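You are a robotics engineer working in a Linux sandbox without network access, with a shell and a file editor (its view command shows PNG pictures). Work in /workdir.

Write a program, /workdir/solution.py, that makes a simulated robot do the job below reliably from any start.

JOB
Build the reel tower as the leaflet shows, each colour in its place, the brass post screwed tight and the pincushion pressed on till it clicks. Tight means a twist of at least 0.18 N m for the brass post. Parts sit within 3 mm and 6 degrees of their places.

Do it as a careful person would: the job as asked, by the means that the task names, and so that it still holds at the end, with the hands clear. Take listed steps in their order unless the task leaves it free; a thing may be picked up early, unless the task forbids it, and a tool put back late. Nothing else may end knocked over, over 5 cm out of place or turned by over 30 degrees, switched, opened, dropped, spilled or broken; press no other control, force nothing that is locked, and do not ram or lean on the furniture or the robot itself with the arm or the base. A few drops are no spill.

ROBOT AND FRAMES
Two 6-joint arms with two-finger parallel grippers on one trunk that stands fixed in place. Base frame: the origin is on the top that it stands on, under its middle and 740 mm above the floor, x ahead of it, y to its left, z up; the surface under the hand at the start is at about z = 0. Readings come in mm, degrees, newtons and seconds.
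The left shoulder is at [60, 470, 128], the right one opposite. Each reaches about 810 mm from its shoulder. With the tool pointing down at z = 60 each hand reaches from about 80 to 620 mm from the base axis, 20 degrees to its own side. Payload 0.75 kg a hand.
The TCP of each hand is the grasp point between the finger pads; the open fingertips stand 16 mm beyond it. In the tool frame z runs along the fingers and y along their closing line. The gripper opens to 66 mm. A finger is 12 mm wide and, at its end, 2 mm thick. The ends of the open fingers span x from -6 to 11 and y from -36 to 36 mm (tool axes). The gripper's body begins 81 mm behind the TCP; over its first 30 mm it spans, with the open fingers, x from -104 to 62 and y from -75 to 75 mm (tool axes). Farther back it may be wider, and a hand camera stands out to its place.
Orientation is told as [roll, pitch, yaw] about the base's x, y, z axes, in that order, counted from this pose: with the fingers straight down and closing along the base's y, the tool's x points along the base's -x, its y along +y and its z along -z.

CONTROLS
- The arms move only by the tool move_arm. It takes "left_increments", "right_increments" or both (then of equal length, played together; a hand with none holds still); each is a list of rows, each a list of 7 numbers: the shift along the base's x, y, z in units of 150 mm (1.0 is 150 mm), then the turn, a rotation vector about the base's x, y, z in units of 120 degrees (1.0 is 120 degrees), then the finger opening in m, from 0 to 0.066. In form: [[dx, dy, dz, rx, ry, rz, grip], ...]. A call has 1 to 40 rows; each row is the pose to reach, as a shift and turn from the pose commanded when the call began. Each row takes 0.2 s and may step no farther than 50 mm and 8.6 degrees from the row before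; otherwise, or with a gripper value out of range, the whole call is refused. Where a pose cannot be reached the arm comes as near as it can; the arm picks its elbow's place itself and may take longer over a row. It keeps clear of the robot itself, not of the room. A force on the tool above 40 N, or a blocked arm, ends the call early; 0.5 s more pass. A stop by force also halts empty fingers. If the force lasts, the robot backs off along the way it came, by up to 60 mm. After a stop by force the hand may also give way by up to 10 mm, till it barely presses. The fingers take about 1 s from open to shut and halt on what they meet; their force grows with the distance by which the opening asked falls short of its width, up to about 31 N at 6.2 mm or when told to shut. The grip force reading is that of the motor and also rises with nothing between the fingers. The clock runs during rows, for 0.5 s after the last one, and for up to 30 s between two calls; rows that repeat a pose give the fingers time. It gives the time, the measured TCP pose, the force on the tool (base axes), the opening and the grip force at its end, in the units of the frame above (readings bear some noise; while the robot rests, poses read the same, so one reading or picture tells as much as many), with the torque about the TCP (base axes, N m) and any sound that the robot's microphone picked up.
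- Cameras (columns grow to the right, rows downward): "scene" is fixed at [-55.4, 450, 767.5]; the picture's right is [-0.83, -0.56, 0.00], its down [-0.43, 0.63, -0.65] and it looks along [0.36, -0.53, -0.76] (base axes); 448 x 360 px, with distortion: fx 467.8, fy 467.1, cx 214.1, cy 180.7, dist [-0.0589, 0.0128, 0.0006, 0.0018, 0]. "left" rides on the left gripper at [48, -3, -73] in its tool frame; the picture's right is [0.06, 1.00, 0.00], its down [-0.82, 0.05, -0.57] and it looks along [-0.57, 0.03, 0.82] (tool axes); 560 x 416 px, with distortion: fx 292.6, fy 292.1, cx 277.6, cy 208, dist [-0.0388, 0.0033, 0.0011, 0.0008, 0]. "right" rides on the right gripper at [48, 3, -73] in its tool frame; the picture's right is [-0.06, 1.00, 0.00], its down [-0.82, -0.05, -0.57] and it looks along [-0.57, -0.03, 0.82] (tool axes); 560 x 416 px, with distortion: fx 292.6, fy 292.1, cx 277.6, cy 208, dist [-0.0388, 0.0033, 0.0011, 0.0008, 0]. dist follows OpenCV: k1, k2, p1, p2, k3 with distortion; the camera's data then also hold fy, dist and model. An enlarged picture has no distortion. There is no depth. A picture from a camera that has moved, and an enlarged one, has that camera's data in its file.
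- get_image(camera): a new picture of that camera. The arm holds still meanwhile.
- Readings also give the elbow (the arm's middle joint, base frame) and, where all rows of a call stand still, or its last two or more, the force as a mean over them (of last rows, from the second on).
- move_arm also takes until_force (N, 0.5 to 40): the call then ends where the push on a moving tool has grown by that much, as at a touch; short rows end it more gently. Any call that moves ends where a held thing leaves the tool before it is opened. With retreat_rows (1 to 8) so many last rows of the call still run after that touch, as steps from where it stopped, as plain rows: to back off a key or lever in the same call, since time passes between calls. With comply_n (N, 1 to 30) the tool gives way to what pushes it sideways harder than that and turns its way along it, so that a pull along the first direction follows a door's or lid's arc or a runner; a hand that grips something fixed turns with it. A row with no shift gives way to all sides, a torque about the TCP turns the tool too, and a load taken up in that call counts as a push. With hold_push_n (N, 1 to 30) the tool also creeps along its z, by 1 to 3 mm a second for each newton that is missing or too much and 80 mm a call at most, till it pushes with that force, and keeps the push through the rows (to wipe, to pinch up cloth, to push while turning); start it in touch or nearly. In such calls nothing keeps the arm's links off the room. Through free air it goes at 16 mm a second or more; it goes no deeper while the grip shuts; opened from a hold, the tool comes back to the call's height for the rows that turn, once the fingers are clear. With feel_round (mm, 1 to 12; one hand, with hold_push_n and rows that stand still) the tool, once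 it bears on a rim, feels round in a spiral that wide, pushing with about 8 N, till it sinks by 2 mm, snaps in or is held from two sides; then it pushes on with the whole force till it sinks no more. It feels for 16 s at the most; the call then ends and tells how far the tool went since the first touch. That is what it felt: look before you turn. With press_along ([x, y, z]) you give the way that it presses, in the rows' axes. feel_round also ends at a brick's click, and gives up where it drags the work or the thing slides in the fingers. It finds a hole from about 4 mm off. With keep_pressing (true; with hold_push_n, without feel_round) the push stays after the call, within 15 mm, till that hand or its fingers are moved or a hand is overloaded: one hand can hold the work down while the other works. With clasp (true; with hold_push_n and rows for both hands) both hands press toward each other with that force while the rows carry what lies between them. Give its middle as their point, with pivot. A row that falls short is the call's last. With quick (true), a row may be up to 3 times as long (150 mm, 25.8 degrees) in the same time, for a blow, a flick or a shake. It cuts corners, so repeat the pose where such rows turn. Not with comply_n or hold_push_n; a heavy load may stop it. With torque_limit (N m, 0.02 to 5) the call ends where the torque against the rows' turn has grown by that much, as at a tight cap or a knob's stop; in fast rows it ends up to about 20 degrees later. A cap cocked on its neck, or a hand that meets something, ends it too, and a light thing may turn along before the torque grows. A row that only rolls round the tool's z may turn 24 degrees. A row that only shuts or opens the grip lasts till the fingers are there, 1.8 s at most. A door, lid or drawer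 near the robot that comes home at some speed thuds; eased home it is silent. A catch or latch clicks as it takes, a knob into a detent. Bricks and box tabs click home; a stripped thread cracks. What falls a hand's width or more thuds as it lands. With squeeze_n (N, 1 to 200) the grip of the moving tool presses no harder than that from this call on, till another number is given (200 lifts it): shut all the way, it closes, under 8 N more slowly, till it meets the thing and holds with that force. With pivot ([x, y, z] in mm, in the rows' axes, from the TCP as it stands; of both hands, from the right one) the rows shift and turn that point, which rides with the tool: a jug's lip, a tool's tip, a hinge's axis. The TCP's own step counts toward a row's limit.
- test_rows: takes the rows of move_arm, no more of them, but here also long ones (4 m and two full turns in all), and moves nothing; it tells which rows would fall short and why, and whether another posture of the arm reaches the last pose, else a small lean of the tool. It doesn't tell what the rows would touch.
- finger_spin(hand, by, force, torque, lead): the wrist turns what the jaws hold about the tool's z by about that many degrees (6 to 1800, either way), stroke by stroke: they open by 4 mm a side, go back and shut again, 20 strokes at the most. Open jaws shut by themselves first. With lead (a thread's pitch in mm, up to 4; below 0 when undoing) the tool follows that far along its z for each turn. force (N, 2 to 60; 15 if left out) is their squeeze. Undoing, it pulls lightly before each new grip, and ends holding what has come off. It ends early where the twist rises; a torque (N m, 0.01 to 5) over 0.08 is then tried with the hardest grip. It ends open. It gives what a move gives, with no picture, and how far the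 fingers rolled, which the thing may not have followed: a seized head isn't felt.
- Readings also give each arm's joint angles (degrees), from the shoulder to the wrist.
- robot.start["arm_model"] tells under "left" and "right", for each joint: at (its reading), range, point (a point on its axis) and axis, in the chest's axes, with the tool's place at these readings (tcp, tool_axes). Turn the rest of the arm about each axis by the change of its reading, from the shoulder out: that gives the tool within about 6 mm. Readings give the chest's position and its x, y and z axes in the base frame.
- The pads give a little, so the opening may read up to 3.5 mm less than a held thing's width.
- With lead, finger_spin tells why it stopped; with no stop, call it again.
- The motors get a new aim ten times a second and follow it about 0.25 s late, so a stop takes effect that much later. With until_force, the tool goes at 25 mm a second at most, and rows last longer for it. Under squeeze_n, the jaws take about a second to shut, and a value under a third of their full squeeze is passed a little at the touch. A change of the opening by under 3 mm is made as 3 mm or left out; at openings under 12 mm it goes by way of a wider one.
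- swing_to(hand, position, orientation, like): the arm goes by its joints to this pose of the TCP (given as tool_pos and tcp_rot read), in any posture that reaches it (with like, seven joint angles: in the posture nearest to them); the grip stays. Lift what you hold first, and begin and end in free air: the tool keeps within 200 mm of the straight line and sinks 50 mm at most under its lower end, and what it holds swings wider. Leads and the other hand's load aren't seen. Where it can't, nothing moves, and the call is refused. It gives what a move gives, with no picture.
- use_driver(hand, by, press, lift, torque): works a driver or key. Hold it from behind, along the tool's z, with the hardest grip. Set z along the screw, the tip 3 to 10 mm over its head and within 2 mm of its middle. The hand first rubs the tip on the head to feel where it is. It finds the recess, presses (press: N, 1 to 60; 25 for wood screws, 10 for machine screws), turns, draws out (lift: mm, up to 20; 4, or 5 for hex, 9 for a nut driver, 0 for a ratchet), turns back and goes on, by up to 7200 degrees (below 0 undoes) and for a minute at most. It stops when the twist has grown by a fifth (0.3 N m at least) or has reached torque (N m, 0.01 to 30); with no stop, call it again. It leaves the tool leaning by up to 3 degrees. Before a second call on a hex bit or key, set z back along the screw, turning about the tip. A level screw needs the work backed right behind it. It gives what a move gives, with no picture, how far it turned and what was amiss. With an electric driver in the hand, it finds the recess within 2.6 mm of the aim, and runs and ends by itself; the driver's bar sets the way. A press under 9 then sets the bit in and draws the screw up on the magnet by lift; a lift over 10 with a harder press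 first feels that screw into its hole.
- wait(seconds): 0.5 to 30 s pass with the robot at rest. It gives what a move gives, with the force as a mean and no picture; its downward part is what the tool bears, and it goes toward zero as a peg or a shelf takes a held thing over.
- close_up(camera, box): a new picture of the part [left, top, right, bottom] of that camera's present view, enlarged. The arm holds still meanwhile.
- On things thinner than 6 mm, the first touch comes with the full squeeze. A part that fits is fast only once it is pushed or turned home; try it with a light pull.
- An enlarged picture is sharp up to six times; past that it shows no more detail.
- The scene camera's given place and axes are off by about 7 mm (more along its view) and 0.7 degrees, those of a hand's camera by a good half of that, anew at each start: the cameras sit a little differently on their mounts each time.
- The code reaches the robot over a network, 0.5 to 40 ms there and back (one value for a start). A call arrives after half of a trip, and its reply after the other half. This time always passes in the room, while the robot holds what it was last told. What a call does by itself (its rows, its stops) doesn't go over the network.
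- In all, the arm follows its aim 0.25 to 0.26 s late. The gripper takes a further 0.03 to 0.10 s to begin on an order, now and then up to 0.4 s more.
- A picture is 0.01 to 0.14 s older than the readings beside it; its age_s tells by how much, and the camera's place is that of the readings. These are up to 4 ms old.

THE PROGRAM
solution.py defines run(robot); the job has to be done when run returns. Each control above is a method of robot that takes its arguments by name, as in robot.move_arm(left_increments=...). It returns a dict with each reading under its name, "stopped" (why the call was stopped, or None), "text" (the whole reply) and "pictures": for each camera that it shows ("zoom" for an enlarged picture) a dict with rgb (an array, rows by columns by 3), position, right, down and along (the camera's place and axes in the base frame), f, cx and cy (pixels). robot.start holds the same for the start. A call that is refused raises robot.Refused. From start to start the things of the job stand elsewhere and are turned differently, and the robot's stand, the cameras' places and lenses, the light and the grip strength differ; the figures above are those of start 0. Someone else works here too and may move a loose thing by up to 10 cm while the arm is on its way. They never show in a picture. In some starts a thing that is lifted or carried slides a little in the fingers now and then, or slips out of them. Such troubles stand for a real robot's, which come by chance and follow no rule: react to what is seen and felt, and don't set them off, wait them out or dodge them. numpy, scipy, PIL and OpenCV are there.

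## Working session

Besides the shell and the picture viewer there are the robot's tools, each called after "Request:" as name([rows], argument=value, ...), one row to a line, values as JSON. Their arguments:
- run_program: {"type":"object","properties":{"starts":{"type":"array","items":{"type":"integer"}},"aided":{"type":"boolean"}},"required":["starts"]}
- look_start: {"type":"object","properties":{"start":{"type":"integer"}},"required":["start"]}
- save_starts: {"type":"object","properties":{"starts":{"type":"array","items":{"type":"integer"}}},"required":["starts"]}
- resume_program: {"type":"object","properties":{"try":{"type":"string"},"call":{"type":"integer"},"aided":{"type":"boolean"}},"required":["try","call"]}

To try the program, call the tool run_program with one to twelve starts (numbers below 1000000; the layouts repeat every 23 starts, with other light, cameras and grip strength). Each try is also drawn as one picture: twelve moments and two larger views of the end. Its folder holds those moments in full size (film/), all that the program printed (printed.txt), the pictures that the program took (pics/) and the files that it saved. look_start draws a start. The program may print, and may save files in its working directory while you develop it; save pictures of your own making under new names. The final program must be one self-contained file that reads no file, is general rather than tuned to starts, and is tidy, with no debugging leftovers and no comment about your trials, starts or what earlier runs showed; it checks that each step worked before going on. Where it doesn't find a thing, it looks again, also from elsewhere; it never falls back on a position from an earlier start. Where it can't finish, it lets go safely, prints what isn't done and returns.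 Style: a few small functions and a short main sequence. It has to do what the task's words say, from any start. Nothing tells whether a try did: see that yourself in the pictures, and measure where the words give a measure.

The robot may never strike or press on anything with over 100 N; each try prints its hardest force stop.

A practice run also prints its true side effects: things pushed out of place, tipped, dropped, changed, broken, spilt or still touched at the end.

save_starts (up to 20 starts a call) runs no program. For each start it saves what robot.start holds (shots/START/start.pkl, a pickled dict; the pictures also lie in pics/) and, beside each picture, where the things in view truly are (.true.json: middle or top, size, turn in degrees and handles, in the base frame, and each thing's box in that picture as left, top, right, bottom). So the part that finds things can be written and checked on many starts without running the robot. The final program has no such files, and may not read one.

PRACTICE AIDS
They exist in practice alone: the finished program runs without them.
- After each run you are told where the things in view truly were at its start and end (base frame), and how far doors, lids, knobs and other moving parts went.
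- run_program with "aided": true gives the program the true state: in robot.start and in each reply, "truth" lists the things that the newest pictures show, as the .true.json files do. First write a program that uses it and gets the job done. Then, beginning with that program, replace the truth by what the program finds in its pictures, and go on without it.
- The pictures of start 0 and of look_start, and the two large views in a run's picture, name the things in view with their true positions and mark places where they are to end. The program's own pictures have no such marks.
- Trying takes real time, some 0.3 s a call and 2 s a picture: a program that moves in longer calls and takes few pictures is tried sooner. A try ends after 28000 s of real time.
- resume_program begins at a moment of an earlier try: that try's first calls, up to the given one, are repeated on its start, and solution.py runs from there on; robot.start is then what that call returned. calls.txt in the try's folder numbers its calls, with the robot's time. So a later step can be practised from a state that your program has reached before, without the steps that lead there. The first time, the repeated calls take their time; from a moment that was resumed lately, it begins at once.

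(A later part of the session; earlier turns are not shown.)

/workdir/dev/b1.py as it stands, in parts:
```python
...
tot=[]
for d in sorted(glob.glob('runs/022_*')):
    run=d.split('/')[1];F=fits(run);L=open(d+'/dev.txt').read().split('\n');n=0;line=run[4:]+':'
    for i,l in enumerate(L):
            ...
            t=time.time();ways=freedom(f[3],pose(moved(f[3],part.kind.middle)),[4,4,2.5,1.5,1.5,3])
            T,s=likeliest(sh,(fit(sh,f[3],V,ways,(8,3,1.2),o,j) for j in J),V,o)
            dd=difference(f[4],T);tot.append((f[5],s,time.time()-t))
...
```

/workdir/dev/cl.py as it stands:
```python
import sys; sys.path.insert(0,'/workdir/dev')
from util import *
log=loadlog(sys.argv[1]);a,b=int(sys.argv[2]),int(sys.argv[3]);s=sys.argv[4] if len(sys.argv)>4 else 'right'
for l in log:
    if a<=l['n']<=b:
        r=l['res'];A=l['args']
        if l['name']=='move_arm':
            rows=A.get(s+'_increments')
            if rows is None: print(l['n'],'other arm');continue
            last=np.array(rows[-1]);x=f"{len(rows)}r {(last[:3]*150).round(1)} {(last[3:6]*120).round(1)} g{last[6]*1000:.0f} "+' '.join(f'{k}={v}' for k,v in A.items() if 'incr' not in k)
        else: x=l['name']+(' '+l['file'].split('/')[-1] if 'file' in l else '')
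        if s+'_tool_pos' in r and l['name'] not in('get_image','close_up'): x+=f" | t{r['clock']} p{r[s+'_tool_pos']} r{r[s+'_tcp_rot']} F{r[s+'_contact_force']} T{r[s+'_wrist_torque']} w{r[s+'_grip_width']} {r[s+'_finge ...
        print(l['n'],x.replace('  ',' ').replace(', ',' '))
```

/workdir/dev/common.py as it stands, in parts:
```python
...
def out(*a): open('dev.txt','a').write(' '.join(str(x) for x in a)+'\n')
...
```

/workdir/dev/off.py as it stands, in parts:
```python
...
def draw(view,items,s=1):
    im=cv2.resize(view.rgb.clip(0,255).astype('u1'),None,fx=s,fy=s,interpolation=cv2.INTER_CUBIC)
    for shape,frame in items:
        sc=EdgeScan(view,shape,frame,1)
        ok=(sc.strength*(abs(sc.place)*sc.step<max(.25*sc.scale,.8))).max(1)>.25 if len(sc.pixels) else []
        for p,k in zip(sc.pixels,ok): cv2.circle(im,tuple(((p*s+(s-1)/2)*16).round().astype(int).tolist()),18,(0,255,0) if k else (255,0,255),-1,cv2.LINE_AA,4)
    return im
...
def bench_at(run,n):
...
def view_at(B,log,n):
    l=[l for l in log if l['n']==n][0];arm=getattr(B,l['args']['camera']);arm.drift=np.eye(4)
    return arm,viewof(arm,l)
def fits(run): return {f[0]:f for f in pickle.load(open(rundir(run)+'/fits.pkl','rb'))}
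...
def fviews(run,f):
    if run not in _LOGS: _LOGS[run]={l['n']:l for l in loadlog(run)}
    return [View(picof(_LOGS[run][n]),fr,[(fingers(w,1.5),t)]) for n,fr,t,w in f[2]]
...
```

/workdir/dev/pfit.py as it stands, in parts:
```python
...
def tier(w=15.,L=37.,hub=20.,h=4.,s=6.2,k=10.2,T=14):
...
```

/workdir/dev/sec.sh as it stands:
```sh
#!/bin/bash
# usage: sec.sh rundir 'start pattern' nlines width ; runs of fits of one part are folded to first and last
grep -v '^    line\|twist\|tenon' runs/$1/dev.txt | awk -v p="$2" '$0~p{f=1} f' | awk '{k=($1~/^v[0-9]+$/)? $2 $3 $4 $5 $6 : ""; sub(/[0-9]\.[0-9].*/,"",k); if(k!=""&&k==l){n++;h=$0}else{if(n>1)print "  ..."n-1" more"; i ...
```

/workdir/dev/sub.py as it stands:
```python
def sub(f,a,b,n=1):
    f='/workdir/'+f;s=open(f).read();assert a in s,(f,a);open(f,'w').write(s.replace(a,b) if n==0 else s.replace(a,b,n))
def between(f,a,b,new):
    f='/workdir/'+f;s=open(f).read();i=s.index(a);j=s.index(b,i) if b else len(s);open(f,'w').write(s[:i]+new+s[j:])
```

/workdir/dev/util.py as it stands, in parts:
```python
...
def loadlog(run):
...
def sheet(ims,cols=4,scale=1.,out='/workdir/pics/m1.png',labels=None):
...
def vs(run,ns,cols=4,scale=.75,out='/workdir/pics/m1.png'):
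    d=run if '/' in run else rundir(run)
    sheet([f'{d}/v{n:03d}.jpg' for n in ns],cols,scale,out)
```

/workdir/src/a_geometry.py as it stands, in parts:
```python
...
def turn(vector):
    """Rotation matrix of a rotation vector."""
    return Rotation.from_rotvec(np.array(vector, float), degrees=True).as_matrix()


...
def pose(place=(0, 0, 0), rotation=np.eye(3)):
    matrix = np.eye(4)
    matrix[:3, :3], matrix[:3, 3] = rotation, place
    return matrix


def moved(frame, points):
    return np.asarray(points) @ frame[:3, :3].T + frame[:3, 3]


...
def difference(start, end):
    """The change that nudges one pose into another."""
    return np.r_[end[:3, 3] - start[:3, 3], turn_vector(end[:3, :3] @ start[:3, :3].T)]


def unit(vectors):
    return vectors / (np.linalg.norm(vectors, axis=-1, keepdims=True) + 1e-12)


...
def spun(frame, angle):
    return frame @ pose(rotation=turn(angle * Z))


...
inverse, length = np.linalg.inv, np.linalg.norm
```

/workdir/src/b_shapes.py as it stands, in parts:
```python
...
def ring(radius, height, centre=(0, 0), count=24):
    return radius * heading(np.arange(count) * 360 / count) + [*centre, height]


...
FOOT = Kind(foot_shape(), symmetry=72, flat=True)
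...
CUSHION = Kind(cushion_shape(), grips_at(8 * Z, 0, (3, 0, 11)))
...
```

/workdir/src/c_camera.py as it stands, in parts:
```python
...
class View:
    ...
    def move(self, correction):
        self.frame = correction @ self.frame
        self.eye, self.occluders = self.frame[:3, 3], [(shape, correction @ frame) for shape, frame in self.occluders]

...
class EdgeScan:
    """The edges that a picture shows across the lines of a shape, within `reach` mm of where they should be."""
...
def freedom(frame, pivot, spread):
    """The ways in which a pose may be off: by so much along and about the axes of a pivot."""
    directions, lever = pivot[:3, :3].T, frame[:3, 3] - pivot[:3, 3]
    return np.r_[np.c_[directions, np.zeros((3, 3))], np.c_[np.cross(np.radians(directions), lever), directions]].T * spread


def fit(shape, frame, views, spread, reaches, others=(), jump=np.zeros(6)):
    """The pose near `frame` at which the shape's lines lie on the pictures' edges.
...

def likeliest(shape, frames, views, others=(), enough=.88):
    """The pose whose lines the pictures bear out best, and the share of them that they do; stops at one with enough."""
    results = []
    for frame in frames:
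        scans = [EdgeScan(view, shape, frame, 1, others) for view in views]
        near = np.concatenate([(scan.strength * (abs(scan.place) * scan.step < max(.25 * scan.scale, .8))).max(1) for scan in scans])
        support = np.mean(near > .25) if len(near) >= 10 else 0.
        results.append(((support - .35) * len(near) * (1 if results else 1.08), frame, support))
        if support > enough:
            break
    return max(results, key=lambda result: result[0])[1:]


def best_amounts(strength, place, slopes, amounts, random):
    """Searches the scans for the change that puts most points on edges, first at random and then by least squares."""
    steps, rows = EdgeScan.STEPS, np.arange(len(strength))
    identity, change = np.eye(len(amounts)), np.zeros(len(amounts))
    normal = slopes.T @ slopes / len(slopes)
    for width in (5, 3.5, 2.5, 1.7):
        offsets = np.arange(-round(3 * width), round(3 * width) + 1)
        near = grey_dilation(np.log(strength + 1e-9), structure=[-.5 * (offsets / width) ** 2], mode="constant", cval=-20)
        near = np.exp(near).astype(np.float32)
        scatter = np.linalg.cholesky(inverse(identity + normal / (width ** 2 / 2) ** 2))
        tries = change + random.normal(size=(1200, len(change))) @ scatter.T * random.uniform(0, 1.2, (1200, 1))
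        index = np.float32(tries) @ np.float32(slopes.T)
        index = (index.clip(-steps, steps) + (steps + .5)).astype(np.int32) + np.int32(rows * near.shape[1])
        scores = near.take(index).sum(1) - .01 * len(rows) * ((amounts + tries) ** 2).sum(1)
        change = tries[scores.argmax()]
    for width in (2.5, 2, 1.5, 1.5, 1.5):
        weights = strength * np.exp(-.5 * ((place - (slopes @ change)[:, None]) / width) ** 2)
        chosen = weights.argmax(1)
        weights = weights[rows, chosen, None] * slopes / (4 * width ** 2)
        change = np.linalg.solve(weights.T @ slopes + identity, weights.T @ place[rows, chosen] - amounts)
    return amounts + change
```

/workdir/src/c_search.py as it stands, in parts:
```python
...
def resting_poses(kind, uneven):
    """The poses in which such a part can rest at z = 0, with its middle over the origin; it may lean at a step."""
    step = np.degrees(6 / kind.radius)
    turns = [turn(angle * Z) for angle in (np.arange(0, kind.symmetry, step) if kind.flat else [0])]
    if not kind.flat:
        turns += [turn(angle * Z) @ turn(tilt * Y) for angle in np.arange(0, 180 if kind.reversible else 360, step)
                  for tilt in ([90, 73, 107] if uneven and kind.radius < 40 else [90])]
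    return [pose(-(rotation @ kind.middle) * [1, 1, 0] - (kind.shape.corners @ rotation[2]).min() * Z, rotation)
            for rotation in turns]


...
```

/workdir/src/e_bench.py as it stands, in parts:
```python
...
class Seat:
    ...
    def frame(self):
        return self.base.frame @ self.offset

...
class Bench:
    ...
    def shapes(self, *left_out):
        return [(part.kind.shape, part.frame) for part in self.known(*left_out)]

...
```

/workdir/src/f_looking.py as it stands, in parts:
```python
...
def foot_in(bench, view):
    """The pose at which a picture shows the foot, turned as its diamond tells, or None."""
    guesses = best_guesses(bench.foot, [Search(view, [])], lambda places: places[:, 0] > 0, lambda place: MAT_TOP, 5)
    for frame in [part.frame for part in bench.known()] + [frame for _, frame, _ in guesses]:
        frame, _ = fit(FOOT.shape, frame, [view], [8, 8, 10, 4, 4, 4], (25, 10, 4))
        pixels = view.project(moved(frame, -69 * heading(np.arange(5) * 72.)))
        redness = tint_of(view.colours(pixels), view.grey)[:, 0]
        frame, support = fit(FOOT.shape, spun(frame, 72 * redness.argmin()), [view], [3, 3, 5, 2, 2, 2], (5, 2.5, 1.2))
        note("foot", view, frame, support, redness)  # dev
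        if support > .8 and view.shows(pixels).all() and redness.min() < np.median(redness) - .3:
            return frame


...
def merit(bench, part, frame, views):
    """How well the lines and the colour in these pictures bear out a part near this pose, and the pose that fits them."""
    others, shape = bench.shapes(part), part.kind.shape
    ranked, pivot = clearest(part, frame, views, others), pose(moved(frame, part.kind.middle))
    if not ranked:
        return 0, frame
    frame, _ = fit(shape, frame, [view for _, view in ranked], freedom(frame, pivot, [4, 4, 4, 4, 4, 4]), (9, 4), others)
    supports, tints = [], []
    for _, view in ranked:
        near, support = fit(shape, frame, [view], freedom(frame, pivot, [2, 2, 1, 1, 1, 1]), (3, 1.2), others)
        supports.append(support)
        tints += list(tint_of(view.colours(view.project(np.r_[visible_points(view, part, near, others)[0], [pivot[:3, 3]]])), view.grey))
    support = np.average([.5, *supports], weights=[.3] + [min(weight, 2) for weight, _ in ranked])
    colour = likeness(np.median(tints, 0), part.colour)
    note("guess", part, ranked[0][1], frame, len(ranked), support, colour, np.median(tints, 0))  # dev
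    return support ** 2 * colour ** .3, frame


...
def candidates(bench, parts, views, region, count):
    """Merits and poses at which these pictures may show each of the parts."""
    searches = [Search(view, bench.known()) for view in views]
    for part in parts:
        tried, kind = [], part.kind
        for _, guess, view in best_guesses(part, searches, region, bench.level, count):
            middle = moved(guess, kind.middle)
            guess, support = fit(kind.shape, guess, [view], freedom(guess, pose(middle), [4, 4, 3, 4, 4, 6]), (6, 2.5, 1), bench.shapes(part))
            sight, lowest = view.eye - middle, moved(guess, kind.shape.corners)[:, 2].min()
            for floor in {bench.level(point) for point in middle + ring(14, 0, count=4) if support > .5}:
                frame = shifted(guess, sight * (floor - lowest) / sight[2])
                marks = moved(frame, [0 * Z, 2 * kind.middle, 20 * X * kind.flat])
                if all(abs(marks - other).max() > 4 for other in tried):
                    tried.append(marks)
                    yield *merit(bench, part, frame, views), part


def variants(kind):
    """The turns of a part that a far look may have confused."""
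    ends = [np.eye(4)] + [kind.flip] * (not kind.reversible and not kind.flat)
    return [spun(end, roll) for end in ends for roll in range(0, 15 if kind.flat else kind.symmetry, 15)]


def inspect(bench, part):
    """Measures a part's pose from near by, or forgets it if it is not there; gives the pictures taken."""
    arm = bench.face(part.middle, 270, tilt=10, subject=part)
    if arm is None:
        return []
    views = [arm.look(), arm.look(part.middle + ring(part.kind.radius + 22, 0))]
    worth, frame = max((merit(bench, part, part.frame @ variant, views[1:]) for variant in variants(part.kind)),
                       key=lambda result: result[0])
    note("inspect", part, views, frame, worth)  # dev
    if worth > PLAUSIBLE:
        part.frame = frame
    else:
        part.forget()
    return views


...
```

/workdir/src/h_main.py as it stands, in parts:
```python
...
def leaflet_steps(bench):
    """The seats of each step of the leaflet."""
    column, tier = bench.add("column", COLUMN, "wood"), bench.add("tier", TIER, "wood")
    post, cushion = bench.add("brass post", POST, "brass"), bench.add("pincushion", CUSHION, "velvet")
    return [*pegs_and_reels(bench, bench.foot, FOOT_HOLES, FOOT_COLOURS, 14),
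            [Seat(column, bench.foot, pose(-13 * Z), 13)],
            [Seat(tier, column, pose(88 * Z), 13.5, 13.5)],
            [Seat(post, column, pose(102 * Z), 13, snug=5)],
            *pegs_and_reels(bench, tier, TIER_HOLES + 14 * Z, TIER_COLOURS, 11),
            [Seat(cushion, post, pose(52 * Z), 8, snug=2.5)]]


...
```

```bash
cd /workdir; python3 - <<'E'
import sys;sys.path.insert(0,'dev')
from sub import *
sub('src/c_camera.py','def best_amounts','''def fit_widely(shape, frame, views, ways, reaches, others=()):
    """Like `fit`, but begun from all sides, as a line easily settles on the wrong edge; also gives the support."""
    sideways = unit(views[-1].frame[:3, 1::-1].T @ ways[:3])
    jumps = [np.zeros(6)] + [size * way for size in (1.1, -1.1, 2.2, -2.2) for way in sideways]
    return likeliest(shape, (fit(shape, frame, views, ways, reaches, others, jump) for jump in jumps), views, others)


def best_amounts''')
sub('dev/b1.py','T,s=likeliest(sh,(fit(sh,f[3],V,ways,(8,3,1.2),o,j) for j in J),V,o)','T,s=fit_widely(sh,f[3],V,ways,(8,3,1.2),o)')
E
OMP_NUM_THREADS=1 python3 dev/b1.py peg & OMP_NUM_THREADS=1 python3 dev/b1.py '^(?!peg)' > /tmp/o2; wait; cat /tmp/o2
```

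```text
start1:
start10: v72 peg 0.43>0.85 [ 1 -6 2.]
start11: v24 peg 0.62>0.91 [-1 -5 2.] v180 peg 0.70>0.70 [ 1 -1 1.]
start12: v55 peg 0.48>0.84 [ 0 -6 0.]
start13: v56 peg 0.63>0.93 [ 2 -4 3.] v143 peg 0.65>0.86 [ 2 -2 3.]
start14: v47 peg 0.87>0.98 [ 1 5 -4.] v54 peg 0.99>0.95 [ 0 1 -1.]
start15:
start20: v42 peg 0.89>0.98 [ 1 3 -1.] v60 peg 0.49>0.77 [ 2 -5 2.] v73 peg 0.60>0.61 [ 2 -1 -0.] v191 peg 0.60>0.87 [ 2 -3 2.]
start3: v72 peg 0.45>0.85 [ 1 -5 3.] v85 peg 0.44>0.76 [ 0 -1 -9.] v94 peg 0.58>0.58 [ 2 -1 0.] v211 peg 0.44>0.60 [ 2 -3 3.] v278 peg 0.51>0.71 [ 1 -5 4.]
start4: v151 peg 0.58>0.84 [ 3 -4 2.] v261 peg 0.94>1.00 [ 1 4 -2.]
start5:
start8: v54 peg 0.41>0.76 [ 1 -5 1.] v312 peg 0.33>0.47 [ 2 -0 1.]
[0.89 0.92 0.06] [[0.33 0.47 0.87 0.96]
 [0.47 0.72 0.89 0.96]]
start1: v82 red 0.08>0.13 [-3 -2 -3.]
start10: v191 pin 0.63>0.50 [ 3 -1 -2.] v226 pin 0.95>0.87 [ 1 -0 0.]
start11:
start12:
start13:
start14:
start15: v213 pin 0.67>0.62 [ 0 -0 -5.]
start20: v113 blu 0.04>0.04 [ 4 -4 1.]
start3: v140 col 0.72>0.69 [ 1 -0 -1.]
start4:
start5:
start8: v137 col 0.41>0.71 [-0 -4 4.]
[0.9  0.9  0.11] [[0.04 0.77 0.87 0.92]
 [0.04 0.77 0.87 0.92]]
```

```bash
cd /workdir; cat > /tmp/a.py <<'E'
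import sys;sys.path.insert(0,'dev')
from off import *
ims=[];lab=[]
for s,v in [(10,191),(15,213),(1,82),(20,113),(3,140),(8,137),(11,180),(20,73)]:
    run=f'022_start{s}';f=fits(run)[v];V=fviews(run,f);B,_=bench_at(run,f[2][0][0]);part=[p for p in B.parts if p.name==f[1]][0];sh=part.kind.shape
    ways=freedom(f[3],pose(moved(f[3],part.kind.middle)),[4,4,2.5,1.5,1.5,3]);T,su=fit_widely(sh,f[3],V,ways,(8,3,1.2),B.shapes(part))
    ims.append(draw(V[0],[(sh,T)]));lab.append(f'{s} v{v} {su:.2f}');print(s,v,f[3][:3,2:].T.round(2))
sheet(ims,4,.85,labels=lab)
E
python3 /tmp/a.py
```

```text
10 191 [[  -0.21    0.05    0.98]
 [ 325.59 -520.51   16.65]]
15 213 [[  -0.05   -0.04    1.  ]
 [ 291.6  -466.68   10.09]]
1 82 [[ -0.    -0.     1.  ]
 [488.93 -40.67   9.65]]
20 113 [[  -0.     -0.      1.  ]
 [ 229.88 -408.07    8.55]]
3 140 [[  -0.     -0.      1.  ]
 [ 418.04 -200.25   10.45]]
8 137 [[  0.     0.     1.  ]
 [490.77  83.56   9.29]]
11 180 [[  0.01  -0.01   1.  ]
 [252.52 301.13   9.23]]
20 73 [[  0.05  -0.05   1.  ]
 [301.97 159.01  13.48]]
```

View /workdir/pics/m1.png

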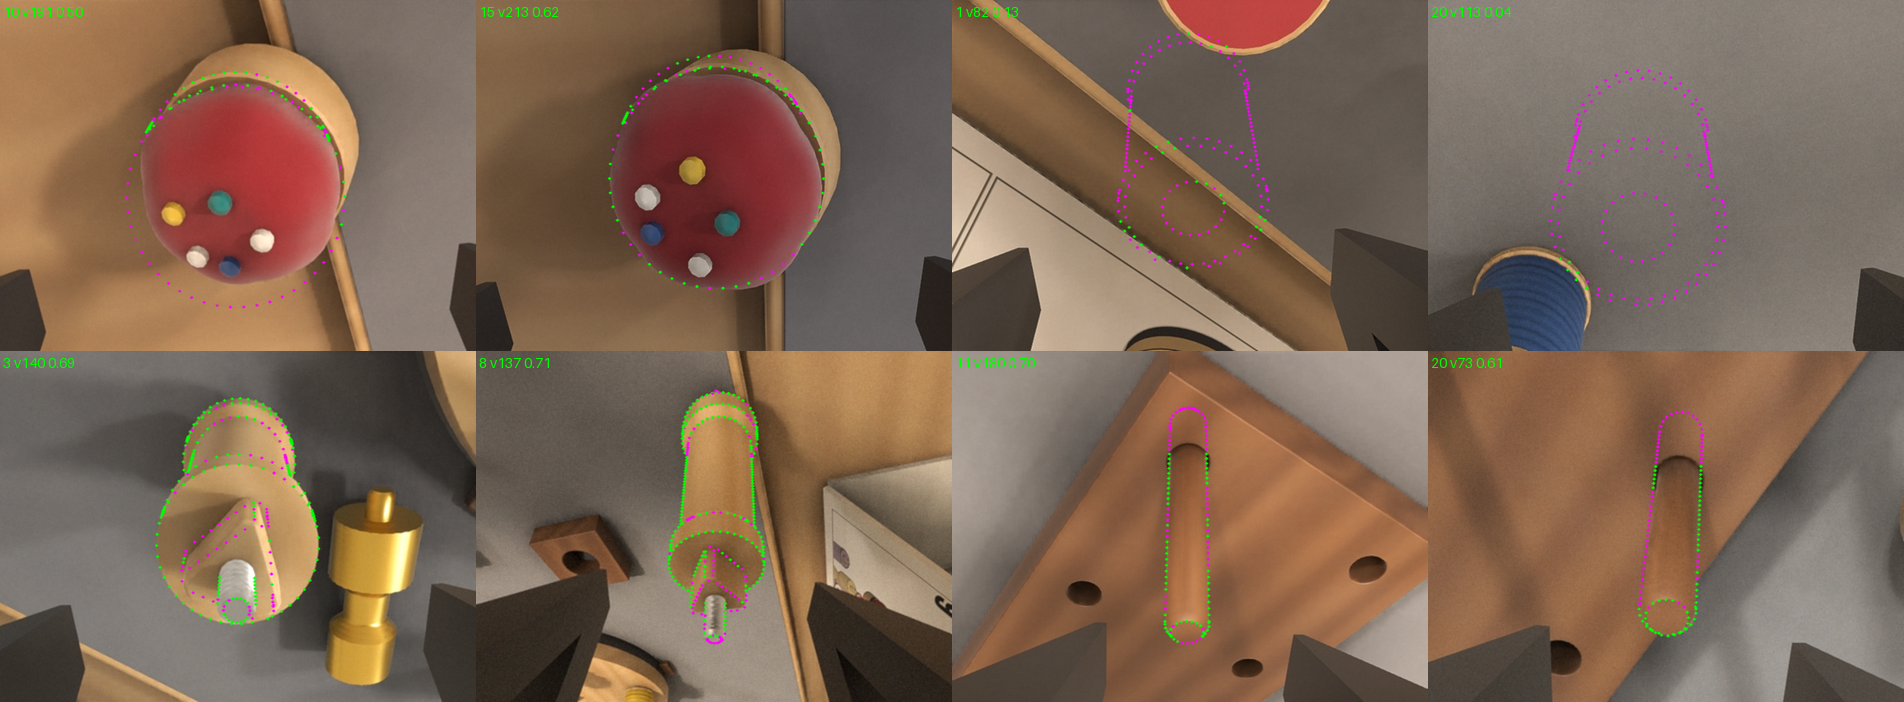

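```bash
cd /workdir; python3 - <<'E'
import sys;sys.path.insert(0,'dev')
from sub import *
between('src/c_camera.py','def likeliest(','def best_amounts','''def borne_out(shape, frame, views, others=()):
    """For each visible point on the shape's lines: whether a picture shows an edge there."""
    scans = [EdgeScan(view, shape, frame, 1, others) for view in views]
    near = np.concatenate([(scan.strength * (abs(scan.place) * scan.step < max(.25 * scan.scale, .8))).max(1) for scan in scans])
    return near > .25 if len(near) >= 10 else np.zeros(10, bool)


def fit_widely(shape, frame, views, pivot, spread, reaches, others=(), further=()):
    """The best of several fits, as a line easily settles on the wrong edge, and the share of the lines borne out.

    They begin at `frame`, on all sides of it, and at any `further` poses, till one is beyond doubt.
    """
    sideways = unit(views[-1].frame[:3, 1::-1].T @ freedom(frame, pivot, spread)[:3])
    jumps = [np.zeros(6)] + [size * way for size in (1.1, -1.1, 2.2, -2.2) for way in sideways]
    results = []
    for start, jump in [(frame, jump) for jump in jumps] + [(start, jumps[0]) for start in further]:
        found = fit(shape, start, views, freedom(start, pivot, spread), reaches, others, jump)
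        matches = borne_out(shape, found, views, others)
        results.append(((matches - .35).sum() * (1.1 if start is frame else 1), found, matches.mean()))
        if max(results, key=lambda result: result[0])[2] > np.interp(len(results), [0, len(jumps) - 1, len(jumps)], [.88, .88, .75]):
            break
    return max(results, key=lambda result: result[0])[1:]


''')
F='src/f_looking.py'
sub(F,'frame, _ = fit(FOOT.shape, frame, [view], [8, 8, 10, 4, 4, 4], (25, 10, 4))','frame = fit(FOOT.shape, frame, [view], [8, 8, 10, 4, 4, 4], (25, 10, 4))')
sub(F,'''        frame, support = fit(FOOT.shape, spun(frame, 72 * redness.argmin()), [view], [3, 3, 5, 2, 2, 2], (5, 2.5, 1.2))
''','''        frame = fit(FOOT.shape, spun(frame, 72 * redness.argmin()), [view], [3, 3, 5, 2, 2, 2], (5, 2.5, 1.2))
        support = borne_out(FOOT.shape, frame, [view]).mean()
''')
sub(F,'frame, _ = fit(shape, frame, [view for','frame = fit(shape, frame, [view for')
sub(F,'''        near, support = fit(shape, frame, [view], freedom(frame, pivot, [2, 2, 1, 1, 1, 1]), (3, 1.2), others)
        supports.append(support)
''','''        near = fit(shape, frame, [view], freedom(frame, pivot, [2, 2, 1, 1, 1, 1]), (3, 1.2), others)
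        supports.append(borne_out(shape, near, [view], others).mean())
''')
sub(F,'''            guess, support = fit(kind.shape, guess, [view], freedom(guess, pose(middle), [4, 4, 3, 4, 4, 6]), (6, 2.5, 1), bench.shapes(part))
''','''            guess = fit(kind.shape, guess, [view], freedom(guess, pose(middle), [4, 4, 3, 4, 4, 6]), (6, 2.5, 1), bench.shapes(part))
            support = borne_out(kind.shape, guess, [view], bench.shapes(part)).mean()
''')
sub(F,'''    """The turns of a part that a far look may have confused."""
    ends = [np.eye(4)] + [kind.flip] * (not kind.reversible and not kind.flat)
    return [spun(end, roll) for end in ends for roll in range(0, 15 if kind.flat else kind.symmetry, 15)]
''','''    """The turns of a part that a far look may have confused; a squat one may lean on the mat's edge."""
    if not kind.lying_grips:
        return [np.eye(4)] + [pose(kind.middle, turn(axis)) @ pose(-kind.middle) for axis in ring(400 / kind.radius, 0, count=6)]
    ends = [np.eye(4)] + [kind.flip] * (not kind.reversible)
    return [spun(end, roll) for end in ends for roll in range(0, kind.symmetry, 15)]
''')
sub('dev/b1.py','''ways=freedom(f[3],pose(moved(f[3],part.kind.middle)),[4,4,2.5,1.5,1.5,3])''','pass')
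sub('dev/b1.py','fit_widely(sh,f[3],V,ways,','fit_widely(sh,f[3],V,pose(moved(f[3],part.kind.middle)),[4,4,2.5,1.5,1.5,3],')
E
cat > /tmp/a.py <<'E'
import sys,re;sys.path.insert(0,'dev')
from off import *
ims=[];lab=[]
for s,v in [(10,191),(15,213)]:
    run=f'022_start{s}';f=fits(run)[v];V=fviews(run,f);n=f[2][0][0];B,_=bench_at(run,n);part=[p for p in B.parts if p.name==f[1]][0];sh=part.kind.shape
    log=loadlog(run);m=max(l['n'] for l in log if l['n']<n and l['name']=='close_up');arm,view=view_at(B,log,m)
    print(part.frame[:3,2:].T)
    R=[merit(B,part,part.frame@x,[view]) for x in variants(part.kind)]
    for w,T in R: print('  ',round(w,2),T[:3,2],T[:3,3])
    w,T=max(R,key=lambda r:r[0]);ims.append(draw(view,[(sh,T)]));lab.append(f'{w:.2f}')
    T2,su=fit_widely(sh,T,V,pose(moved(T,part.kind.middle)),[4,4,2.5,1.5,1.5,3],(8,3,1.2),B.shapes(part));print(difference(T,T2))
    ims.append(draw(V[0],[(sh,T2)]));lab.append(f'{s} v{v} {su:.2f}')
sheet(ims,4,.85,labels=lab)
E
python3 /tmp/a.py
```

```text
[[  -0.21    0.04    0.98]
 [ 326.37 -520.74   14.97]]
   0.37 [-0.23  0.04  0.97] [ 326.79 -520.48   12.24]
   0.29 [-0.24 -0.17  0.96] [ 327.32 -516.81   11.28]
   0.18 [-0.01 -0.03  1.  ] [ 323.59 -519.29   10.69]
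   0.23 [-0.08  0.15  0.99] [ 325.74 -522.25    5.66]
   0.39 [-0.24  0.15  0.96] [ 326.91 -521.4    10.4 ]
   0.28 [-0.41  0.14  0.9 ] [ 329.66 -521.26   12.06]
   0.4 [-0.33 -0.01  0.94] [ 329.3  -519.73    9.84]
[-1.8   3.59 -3.79  0.05 -0.27  0.06]
[[   0.     -0.06    1.  ]
 [ 288.7  -461.43   12.2 ]]
   0.29 [-0.02 -0.07  1.  ] [ 289.42 -465.34    5.43]
   0.6 [-0.02 -0.36  0.93] [ 288.62 -460.48    8.68]
   0.25 [ 0.2  -0.17  0.96] [ 284.35 -463.39    8.97]
   0.18 [0.13 0.1  0.99] [ 286.33 -468.25    7.66]
   0.23 [-0.08  0.11  0.99] [ 290.11 -468.43    6.04]
   0.33 [-0.24  0.03  0.97] [ 292.85 -467.03    6.26]
   0.3 [-0.27 -0.07  0.96] [ 289.27 -461.43   10.09]
[ 1.69 -0.43 -0.79  0.38  0.14  0.25]
```

View /workdir/pics/m1.png

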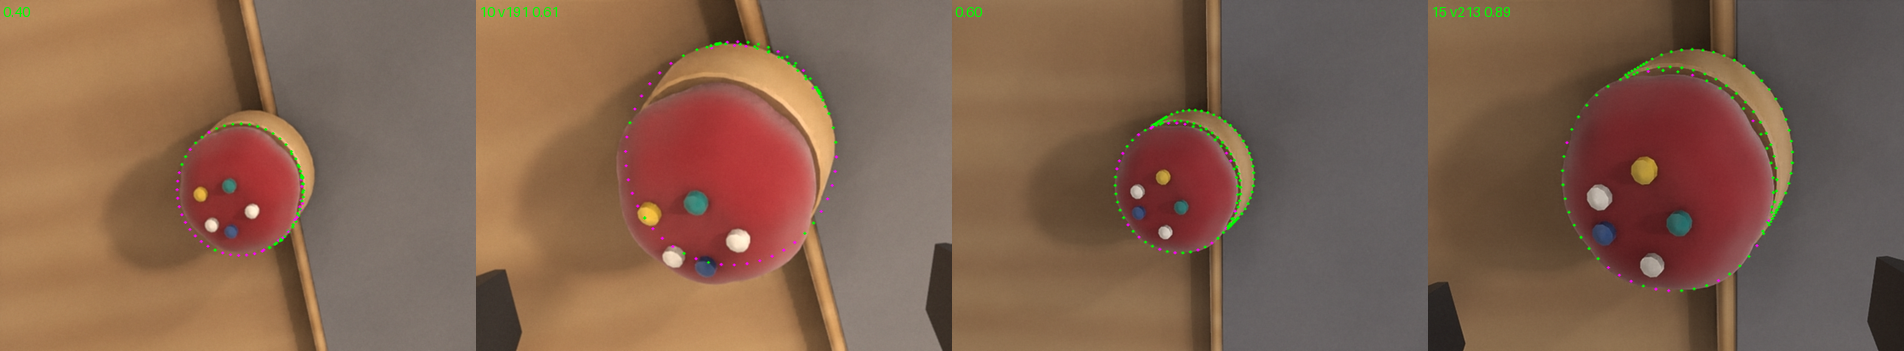

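```bash
cd /workdir; python3 - <<'E'
import sys;sys.path.insert(0,'dev')
from sub import *
F='src/f_looking.py'
between(F,'def variants(','def inspect','''def variants(part):
    """The poses of a part that a far look may have confused; the pincushion may lean on the mat's edge."""
    kind = part.kind
    if kind is CUSHION:
        return [part.frame] + [pose(part.middle, turn(axis)) @ pose(-kind.middle) for axis in [0 * X, *ring(20, 0, count=8)]]
    ends = [part.frame] + [part.frame @ kind.flip] * (not kind.reversible and not kind.flat)
    return [spun(end, roll) for end in ends for roll in range(0, 15 if kind.flat else kind.symmetry, 15)]


''')
sub(F,'''    worth, frame = max((merit(bench, part, part.frame @ variant, views[1:]) for variant in variants(part.kind)),
                       key=lambda result: result[0])''','''    worth, frame = max((merit(bench, part, variant, views[1:]) for variant in variants(part)), key=lambda result: result[0])''')
sub('src/c_search.py','''        turns += [turn(angle * Z) @ turn(tilt * Y) for angle in np.arange(0, 180 if kind.reversible else 360, step)
                  for tilt in ([90, 73, 107] if uneven and kind.radius < 40 else [90])]''','''        tilts = [90] + [73, 107] * (uneven and kind.radius < 40) if kind.lying_grips else [20] * uneven
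        turns += [turn(angle * Z) @ turn(tilt * Y) for angle in np.arange(0, 180 if kind.reversible else 360, step) for tilt in tilts]''')
E
sed -i 's/R=\[merit(B,part,part.frame@x,\[view\]) for x in variants(part.kind)\]/R=[merit(B,part,x,[view]) for x in variants(part)]/' /tmp/a.py; python3 /tmp/a.py | cut -c1-60 | awk 'NR%1==0' | grep -v '^   0.[0-3]'; cat dev/t8.py
```

```text
[[  -0.21    0.04    0.98]
 [ 326.37 -520.74   14.97]]
   0.6 [-0.01 -0.32  0.95] [ 324.25 -514.38    8.32]
   0.47 [-0.26  0.14  0.96] [ 327.67 -521.81    7.98]
[ 1.88 -0.55 -1.2  -0.03 -0.46 -0.61]
[[   0.     -0.06    1.  ]
 [ 288.7  -461.43   12.2 ]]
   0.61 [-0.02 -0.36  0.93] [ 288.64 -460.47    8.62]
   0.48 [-0.26  0.09  0.96] [ 293.31 -467.98    5.83]
[ 1.68 -0.44 -0.71  0.3   0.17  0.28]
import sys,time,resource; sys.path.insert(0,'dev')
from off import *
import off
for n in sys.argv[1:]:
    d=rundir(f'019_start{n}');log=loadlog(d)
    views,F=survey_of(d);B=Bench(fake(log,d));steps=leaflet_steps(B);B.foot.frame=F
    off.inspect=lambda *a:[]
    W={}
    off.note=lambda w,*a: W.__setitem__(a[0].name,round(a[1],2)) if w=='found' else None
    B.face=lambda *a,**k:None
    t=time.time()
    off.sweep=lambda *a:views;off.search_for=lambda *a:None
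    off.survey(B)
    print(n,len(views),round(time.time()-t),W,[p.name for p in B.parts if p.frame is None],resource.getrusage(0).ru_maxrss//1024)
```

```bash
cd /workdir; (OMP_NUM_THREADS=1 python3 dev/t8.py 2 5 6 7 9 12 13 15 16 18 20 22 > /tmp/t8.txt 2>&1 &) ; cat > dev/b2.py <<'E'
"""benchmark: anchoring on the tier / post in run 022"""
import sys,time,re;sys.path.insert(0,'dev')
from off import *
ims=[];lab=[]
for d in sorted(glob.glob('runs/022_*')):
    run=d.split('/')[1];F=fits(run);L=open(d+'/dev.txt').read().split('\n');name='';seen={};T0=None;line=run[9:]+':'
    for i,l in enumerate(L):
        if l.startswith('=='):
            n=int(l.split('#')[1].split()[0]);name=l[3:].split(' try')[0]
        m=re.match(r'   v(\d+) foot \d',l)
        if m and re.search('brass|pink|purple|white|cushion',name):
            seen[name]=seen.get(name,0)+1
            if seen[name]>1: continue
            f=F[int(m[1])];B,steps=bench_at(run,n);P={p.name:p for p in B.parts};tier=P['tier']
            if T0 is None: T0=tier.frame
            tier.frame=T0;lm=P['brass post'] if 'cush' in name else tier
            if lm is not tier: lm.frame=T0@pose(14*Z)
            V=fviews(run,F[[k for k in sorted(F) if k>f[0] and len(F[k][2])==2][0]])
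            for v in V: v.move(f[2][0][1]@inverse(V[0].frame)) if v is V[1] else None
            V[0].move(f[2][0][1]@inverse(V[0].frame))
            g=F[f[0]+1];P[name].frame=V[1].frame@inverse(g[2][-1][1])@g[3]
            T,s=fit_widely(lm.kind.shape,lm.frame,V,pose(lm.middle),[3,3,2,.8,.8,2.5],(8,3,1.2),B.shapes(lm))
            dd=difference(lm.frame,T);line+=f' {name.replace("peg for the ","P")[:3]} {s:.2f}[{dd[0]:.0f} {dd[1]:.0f} {dd[2]:.0f} t{length(dd[3:5]):.1f} y{dd[5]:.0f}]'
            if s<.66: ims.append(draw(V[0],[(lm.kind.shape,T)]));lab.append(f'{run} {name} {s:.2f}')
    print(line,flush=True)
if ims: sheet(ims[:12],4,.85,labels=lab)
E
OMP_NUM_THREADS=1 python3 dev/b2.py
```

```text
1:
10: bra 0.93[-1 2 -1 t0.2 y0] Pwh 0.85[0 3 -1 t0.1 y-3] Ppi 0.83[-3 3 0 t0.1 y-3] Ppu 0.85[-0 -1 -1 t0.3 y-2] whi 0.95[0 4 -1 t0.3 y-0] pin 0.84[-2 2 -0 t0.3 y-1] pur 0.65[-1 2 -1 t0.3 y-1] pin 0.49[7 -1 -0 t1.0 y-0]
11: bra 0.92[-1 2 -1 t0.4 y0] Pwh 0.96[0 6 0 t0.0 y-1] Ppi 0.21[0 0 -2 t0.8 y2] Ppu 0.86[0 0 -1 t0.1 y-1] whi 0.86[-2 2 -0 t0.1 y-1] pin 0.91[0 2 -0 t0.1 y-1] pur 0.87[-1 3 -0 t0.1 y-0] pin 0.73[-0 4 -1 t0.3 y0]
12: bra 0.96[1 2 -1 t0.4 y0] Pwh 0.63[1 2 -2 t0.0 y-1] Ppi 0.56[-2 1 -2 t0.1 y0] Ppu 0.90[2 -1 0 t0.1 y1]
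13: bra 0.97[0 1 -0 t0.3 y0] Pwh 0.89[0 2 -1 t0.1 y-3] Ppi 0.86[-2 2 1 t0.4 y-3] Ppu 0.91[1 -1 -0 t0.2 y-2] whi 0.87[0 2 -1 t0.2 y-2] pin 0.86[-1 1 -0 t0.4 y-2] pur 0.76[-0 1 -0 t0.1 y-1] pin 0.90[0 2 -1 t0.3 y-0]
14: bra 0.96[-0 1 -0 t0.2 y-0] Pwh 0.90[-0 1 -1 t0.1 y-1] Ppi 0.90[-3 2 0 t0.1 y-1] Ppu 0.83[-0 -2 -0 t0.2 y-1] whi 0.83[-1 1 -0 t0.1 y1] pin 0.82[-0 0 -0 t0.0 y1] pur 0.78[-2 1 -1 t0.2 y2] pin 0.89[-0 -1 -2 t0.5 y0]
15: bra 0.91[-0 2 -1 t0.4 y0] Pwh 0.97[-0 4 0 t0.0 y-2] Ppi 0.88[-2 -2 1 t0.1 y-2] Ppu 0.84[-0 -1 -1 t0.4 y-1] whi 0.88[1 2 -0 t0.1 y0] pin 0.57[-2 1 1 t0.2 y0] pur 0.77[-0 2 -0 t0.1 y-1] pin 0.80[-2 1 -2 t0.4 y-0]
20: bra 0.90[-0 2 -1 t0.2 y0] Pwh 0.93[0 2 -1 t0.1 y-2] Ppi 0.89[-2 1 1 t0.3 y-2] Ppu 0.76[1 -1 -1 t0.2 y-1] whi 0.84[-0 2 -1 t0.1 y-1] pin 0.83[-1 1 -0 t0.4 y-0] pur 0.73[-1 1 -1 t0.2 y-1] pin 0.84[-0 1 -1 t0.4 y-0]
3: bra 0.93[-0 1 -0 t0.4 y0] Pwh 0.92[0 3 -1 t0.1 y-0] Ppi 0.83[-2 2 1 t0.4 y1] Ppu 0.84[0 -1 -0 t0.4 y1]
4: bra 0.95[0 0 -2 t0.4 y-0] Pwh 0.90[1 1 -3 t0.1 y-3] Ppi 0.65[-2 0 -2 t0.4 y-3] Ppu 0.85[2 -2 -0 t0.3 y-1]
5: bra 0.93[0 1 -1 t0.3 y0] Pwh 0.81[1 2 -2 t0.2 y-2] Ppi 0.93[-3 2 -2 t0.3 y0] Ppu 0.78[1 -1 -1 t0.1 y-1] whi 0.87[1 2 -0 t0.4 y-1] pin 0.89[0 1 -0 t0.0 y-1] pur 0.74[-1 1 -1 t0.4 y-1] pin 0.90[-0 1 -1 t0.3 y0]
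8: bra 0.96[1 1 -1 t0.1 y0] Pwh 0.96[1 2 -1 t0.1 y-3] Ppi 0.88[-1 2 -0 t0.1 y-3] Ppu 0.78[1 -1 -1 t0.5 y-3]
```

View /workdir/pics/m1.png

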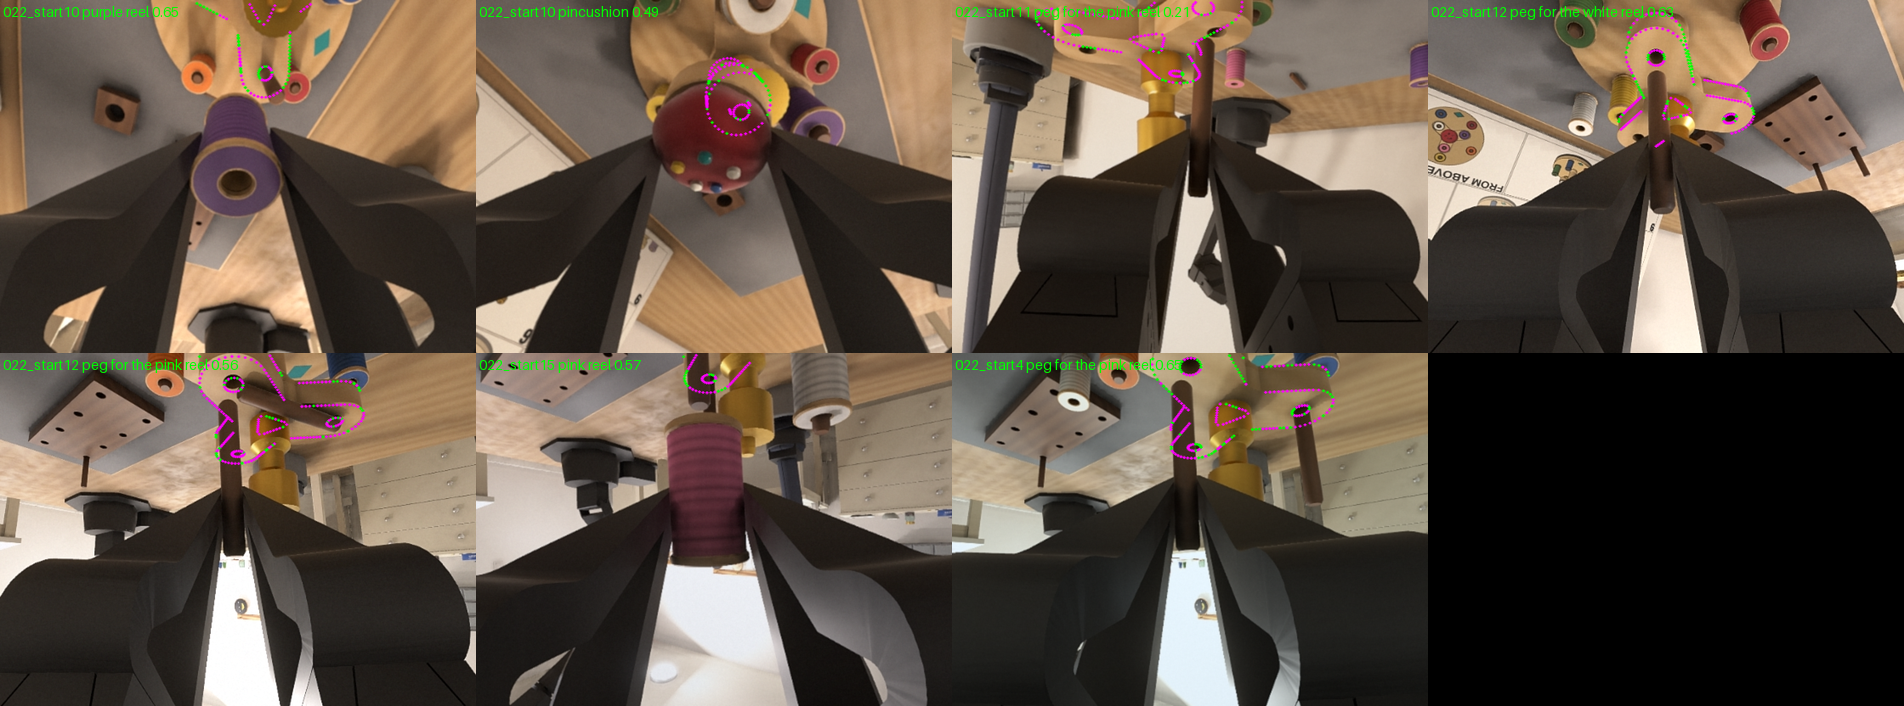

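```bash
cd /workdir; dev/sec.sh 022_start11 '== peg for the pink' 16 140; cat /tmp/t8.txt | cut -c1-330
```

```text
== peg pink try 0 # 605 t 790.4 cpu 81
 v171,v172 inspect peg pink 0.55 [-0.5 -0.6 -1.5 0.3 0.7 0 ]
 plan peg pink 17.9 left 54 [8. 20. 115. 41. 85. -144.] [44. 46. 47. 54. 92. -92.] at [308. 301. 40.] [0.01 -0.01 1. ]
 v173 peg pink 0.98 [-1.9 -4.1 1.6 -0.9 -0.5 0.1]
 gripped # 618 F [1.5 -0.1 -0.6] w 6.3 27.5 
 v174 foot 0.00 [0. 0. 0. 0. 0. 0.]
 v175 peg pink 0.97 [1.6 1.7 -1.1 1.1 -1.1 -0.1]
 v176 tier 0.14 [0.5 0. -0.4 0.7 -0.1 -0.8]
 push 0 sunk -0.4 off [2.4 -0.1 0.4] # 624 F [2.4 -0.6 6.1] w 6.6 28.2 
 push 7 sunk 5.9 off [-0.9 -1.6 -5.9] # 625 F [5.5 -5.1 6.1] w 6.8 28.1 
 home 0 left 2.9 # 626 F [7.1 -7.7 11.2] w 6.8 27.7 
 home 5 left 1.1 # 627 F [-6.5 4.9 5.0] w 6.6 27.9 
 v177 peg pink 0.24 [0.2 -0.2 3.5 0.3 0.1 0 ]
TROUBLE the peg pink is not seen where it was put
== peg purple try 0 # 632 t 824.3 cpu 83
 v178,v179 inspect peg purple 0.73 [-0.6 0 -0.6 0.5 0.6 0 ]
Traceback (most recent call last):
  File "/workdir/dev/t8.py", line 13, in <module>
    off.survey(B)
    ~~~~~~~~~~^^^
  File "<string>", line 1437, in survey
  File "<string>", line 1406, in find
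  File "<string>", line 1365, in candidates
  File "<string>", line 716, in best_guesses
  File "<string>", line 708, in guesses
  File "<string>", line 608, in resting_poses
TypeError: can't multiply sequence by non-int of type 'numpy.bool'
```

```bash
cd /workdir; sed -i 's/else \[20\] \* uneven$/else [20] * bool(uneven)/; s/\[73, 107\] \* (uneven and kind.radius < 40)/[73, 107] * bool(uneven and kind.radius < 40)/' src/c_search.py; (OMP_NUM_THREADS=1 python3 dev/t8.py 2 5 6 7 9 12 13 15 16 18 20 22 > /tmp/t8.txt 2>&1 &) ; python3 -c "
import sys;sys.path.insert(0,'dev')
from util import *
vs('022_start11',[174,175,176,177],4,.85)"; python3 dev/cl.py 022_start11 619 629 left | cut -c1-200
```

```text
619 3r [-0.3 0.2 28.3] [ 0.1 -0.5 0.1] g0 | t812.3 p[312.5 300.5 87.6] r[1.0 -53.6 -134.0] F[0.2 -0.7 -4.1] T[0.01 -0.13 0.08] w6.3 28.1 
620 13r [ 24.6 -323.6  95.9] [ 1.4 3.1 -3. ] g0 | t815.5 p[340.5 -22.7 183.9] r[-3.4 -53.4 -133.5] F[-8.3 8.1 -2.0] T[0.01 -0.08 0.11] w6.6 27.9 
621 get_image 668_left.png
622 close_up 669_zoom.png
623 1r [ 3.4 -0.5 -8.3] [-0.7 0.7 0.1] g0 | t816.6 p[343.9 -23.3 177.6] r[-3.1 -54.3 -133.9] F[-1.5 0.8 1.1] T[0.12 0.02 -0.11] w6.6 27.8 
624 3r [ -1.  -0.9 -13. ] [ 1.  0.4 -0.2] g0 | t817.8 p[346.1 -23.7 172.9] r[-3.2 -54.5 -133.2] F[2.4 -0.6 6.1] T[0.11 0.02 -0.15] w6.6 28.2 
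625 3r [1.8 1.6 0.6] [-0. -0.6 0.6] g0 | t818.9 p[343.0 -25.3 166.5] r[-3.6 -54.6 -133.1] F[5.5 -5.1 6.1] T[0.08 0.05 -0.1] w6.8 28.1 
626 1r [-0.5 -0. -9.6] [-0.3 0.5 0.1] g0 | t819.6 p[343.4 -25.9 164.2] r[-4.3 -55.5 -131.7] F[7.1 -7.7 11.2] T[0.24 0.13 -0.1] w6.8 27.7 
627 1r [-0.3 0.5 1.8] [ 0.1 -0.6 -0.6] g0 | t820.3 p[342.8 -24.7 162.5] r[-3.6 -54.9 -132.9] F[-6.5 4.9 5.0] T[-0.1 0.03 0.09] w6.6 27.9 
628 1r [-3.2 -2.4 13.9] [-1.6 -0.4 0.5] g0 | t821.0 p[342.7 -24.7 162.7] r[-3.5 -54.9 -133.0] F[2.2 -2.2 2.2] T[0.15 0.02 -0.08] w6.8 28.0 
629 1r [0. 0. 0.] [0. 0. 0.] g21 squeeze_n=200 | t822.0 p[342.8 -25.2 157.6] r[-4.0 -54.9 -132.2] F[6.0 -5.2 0.5] T[-0.03 0.03 -0.09] w20.7 0.0 thud
```

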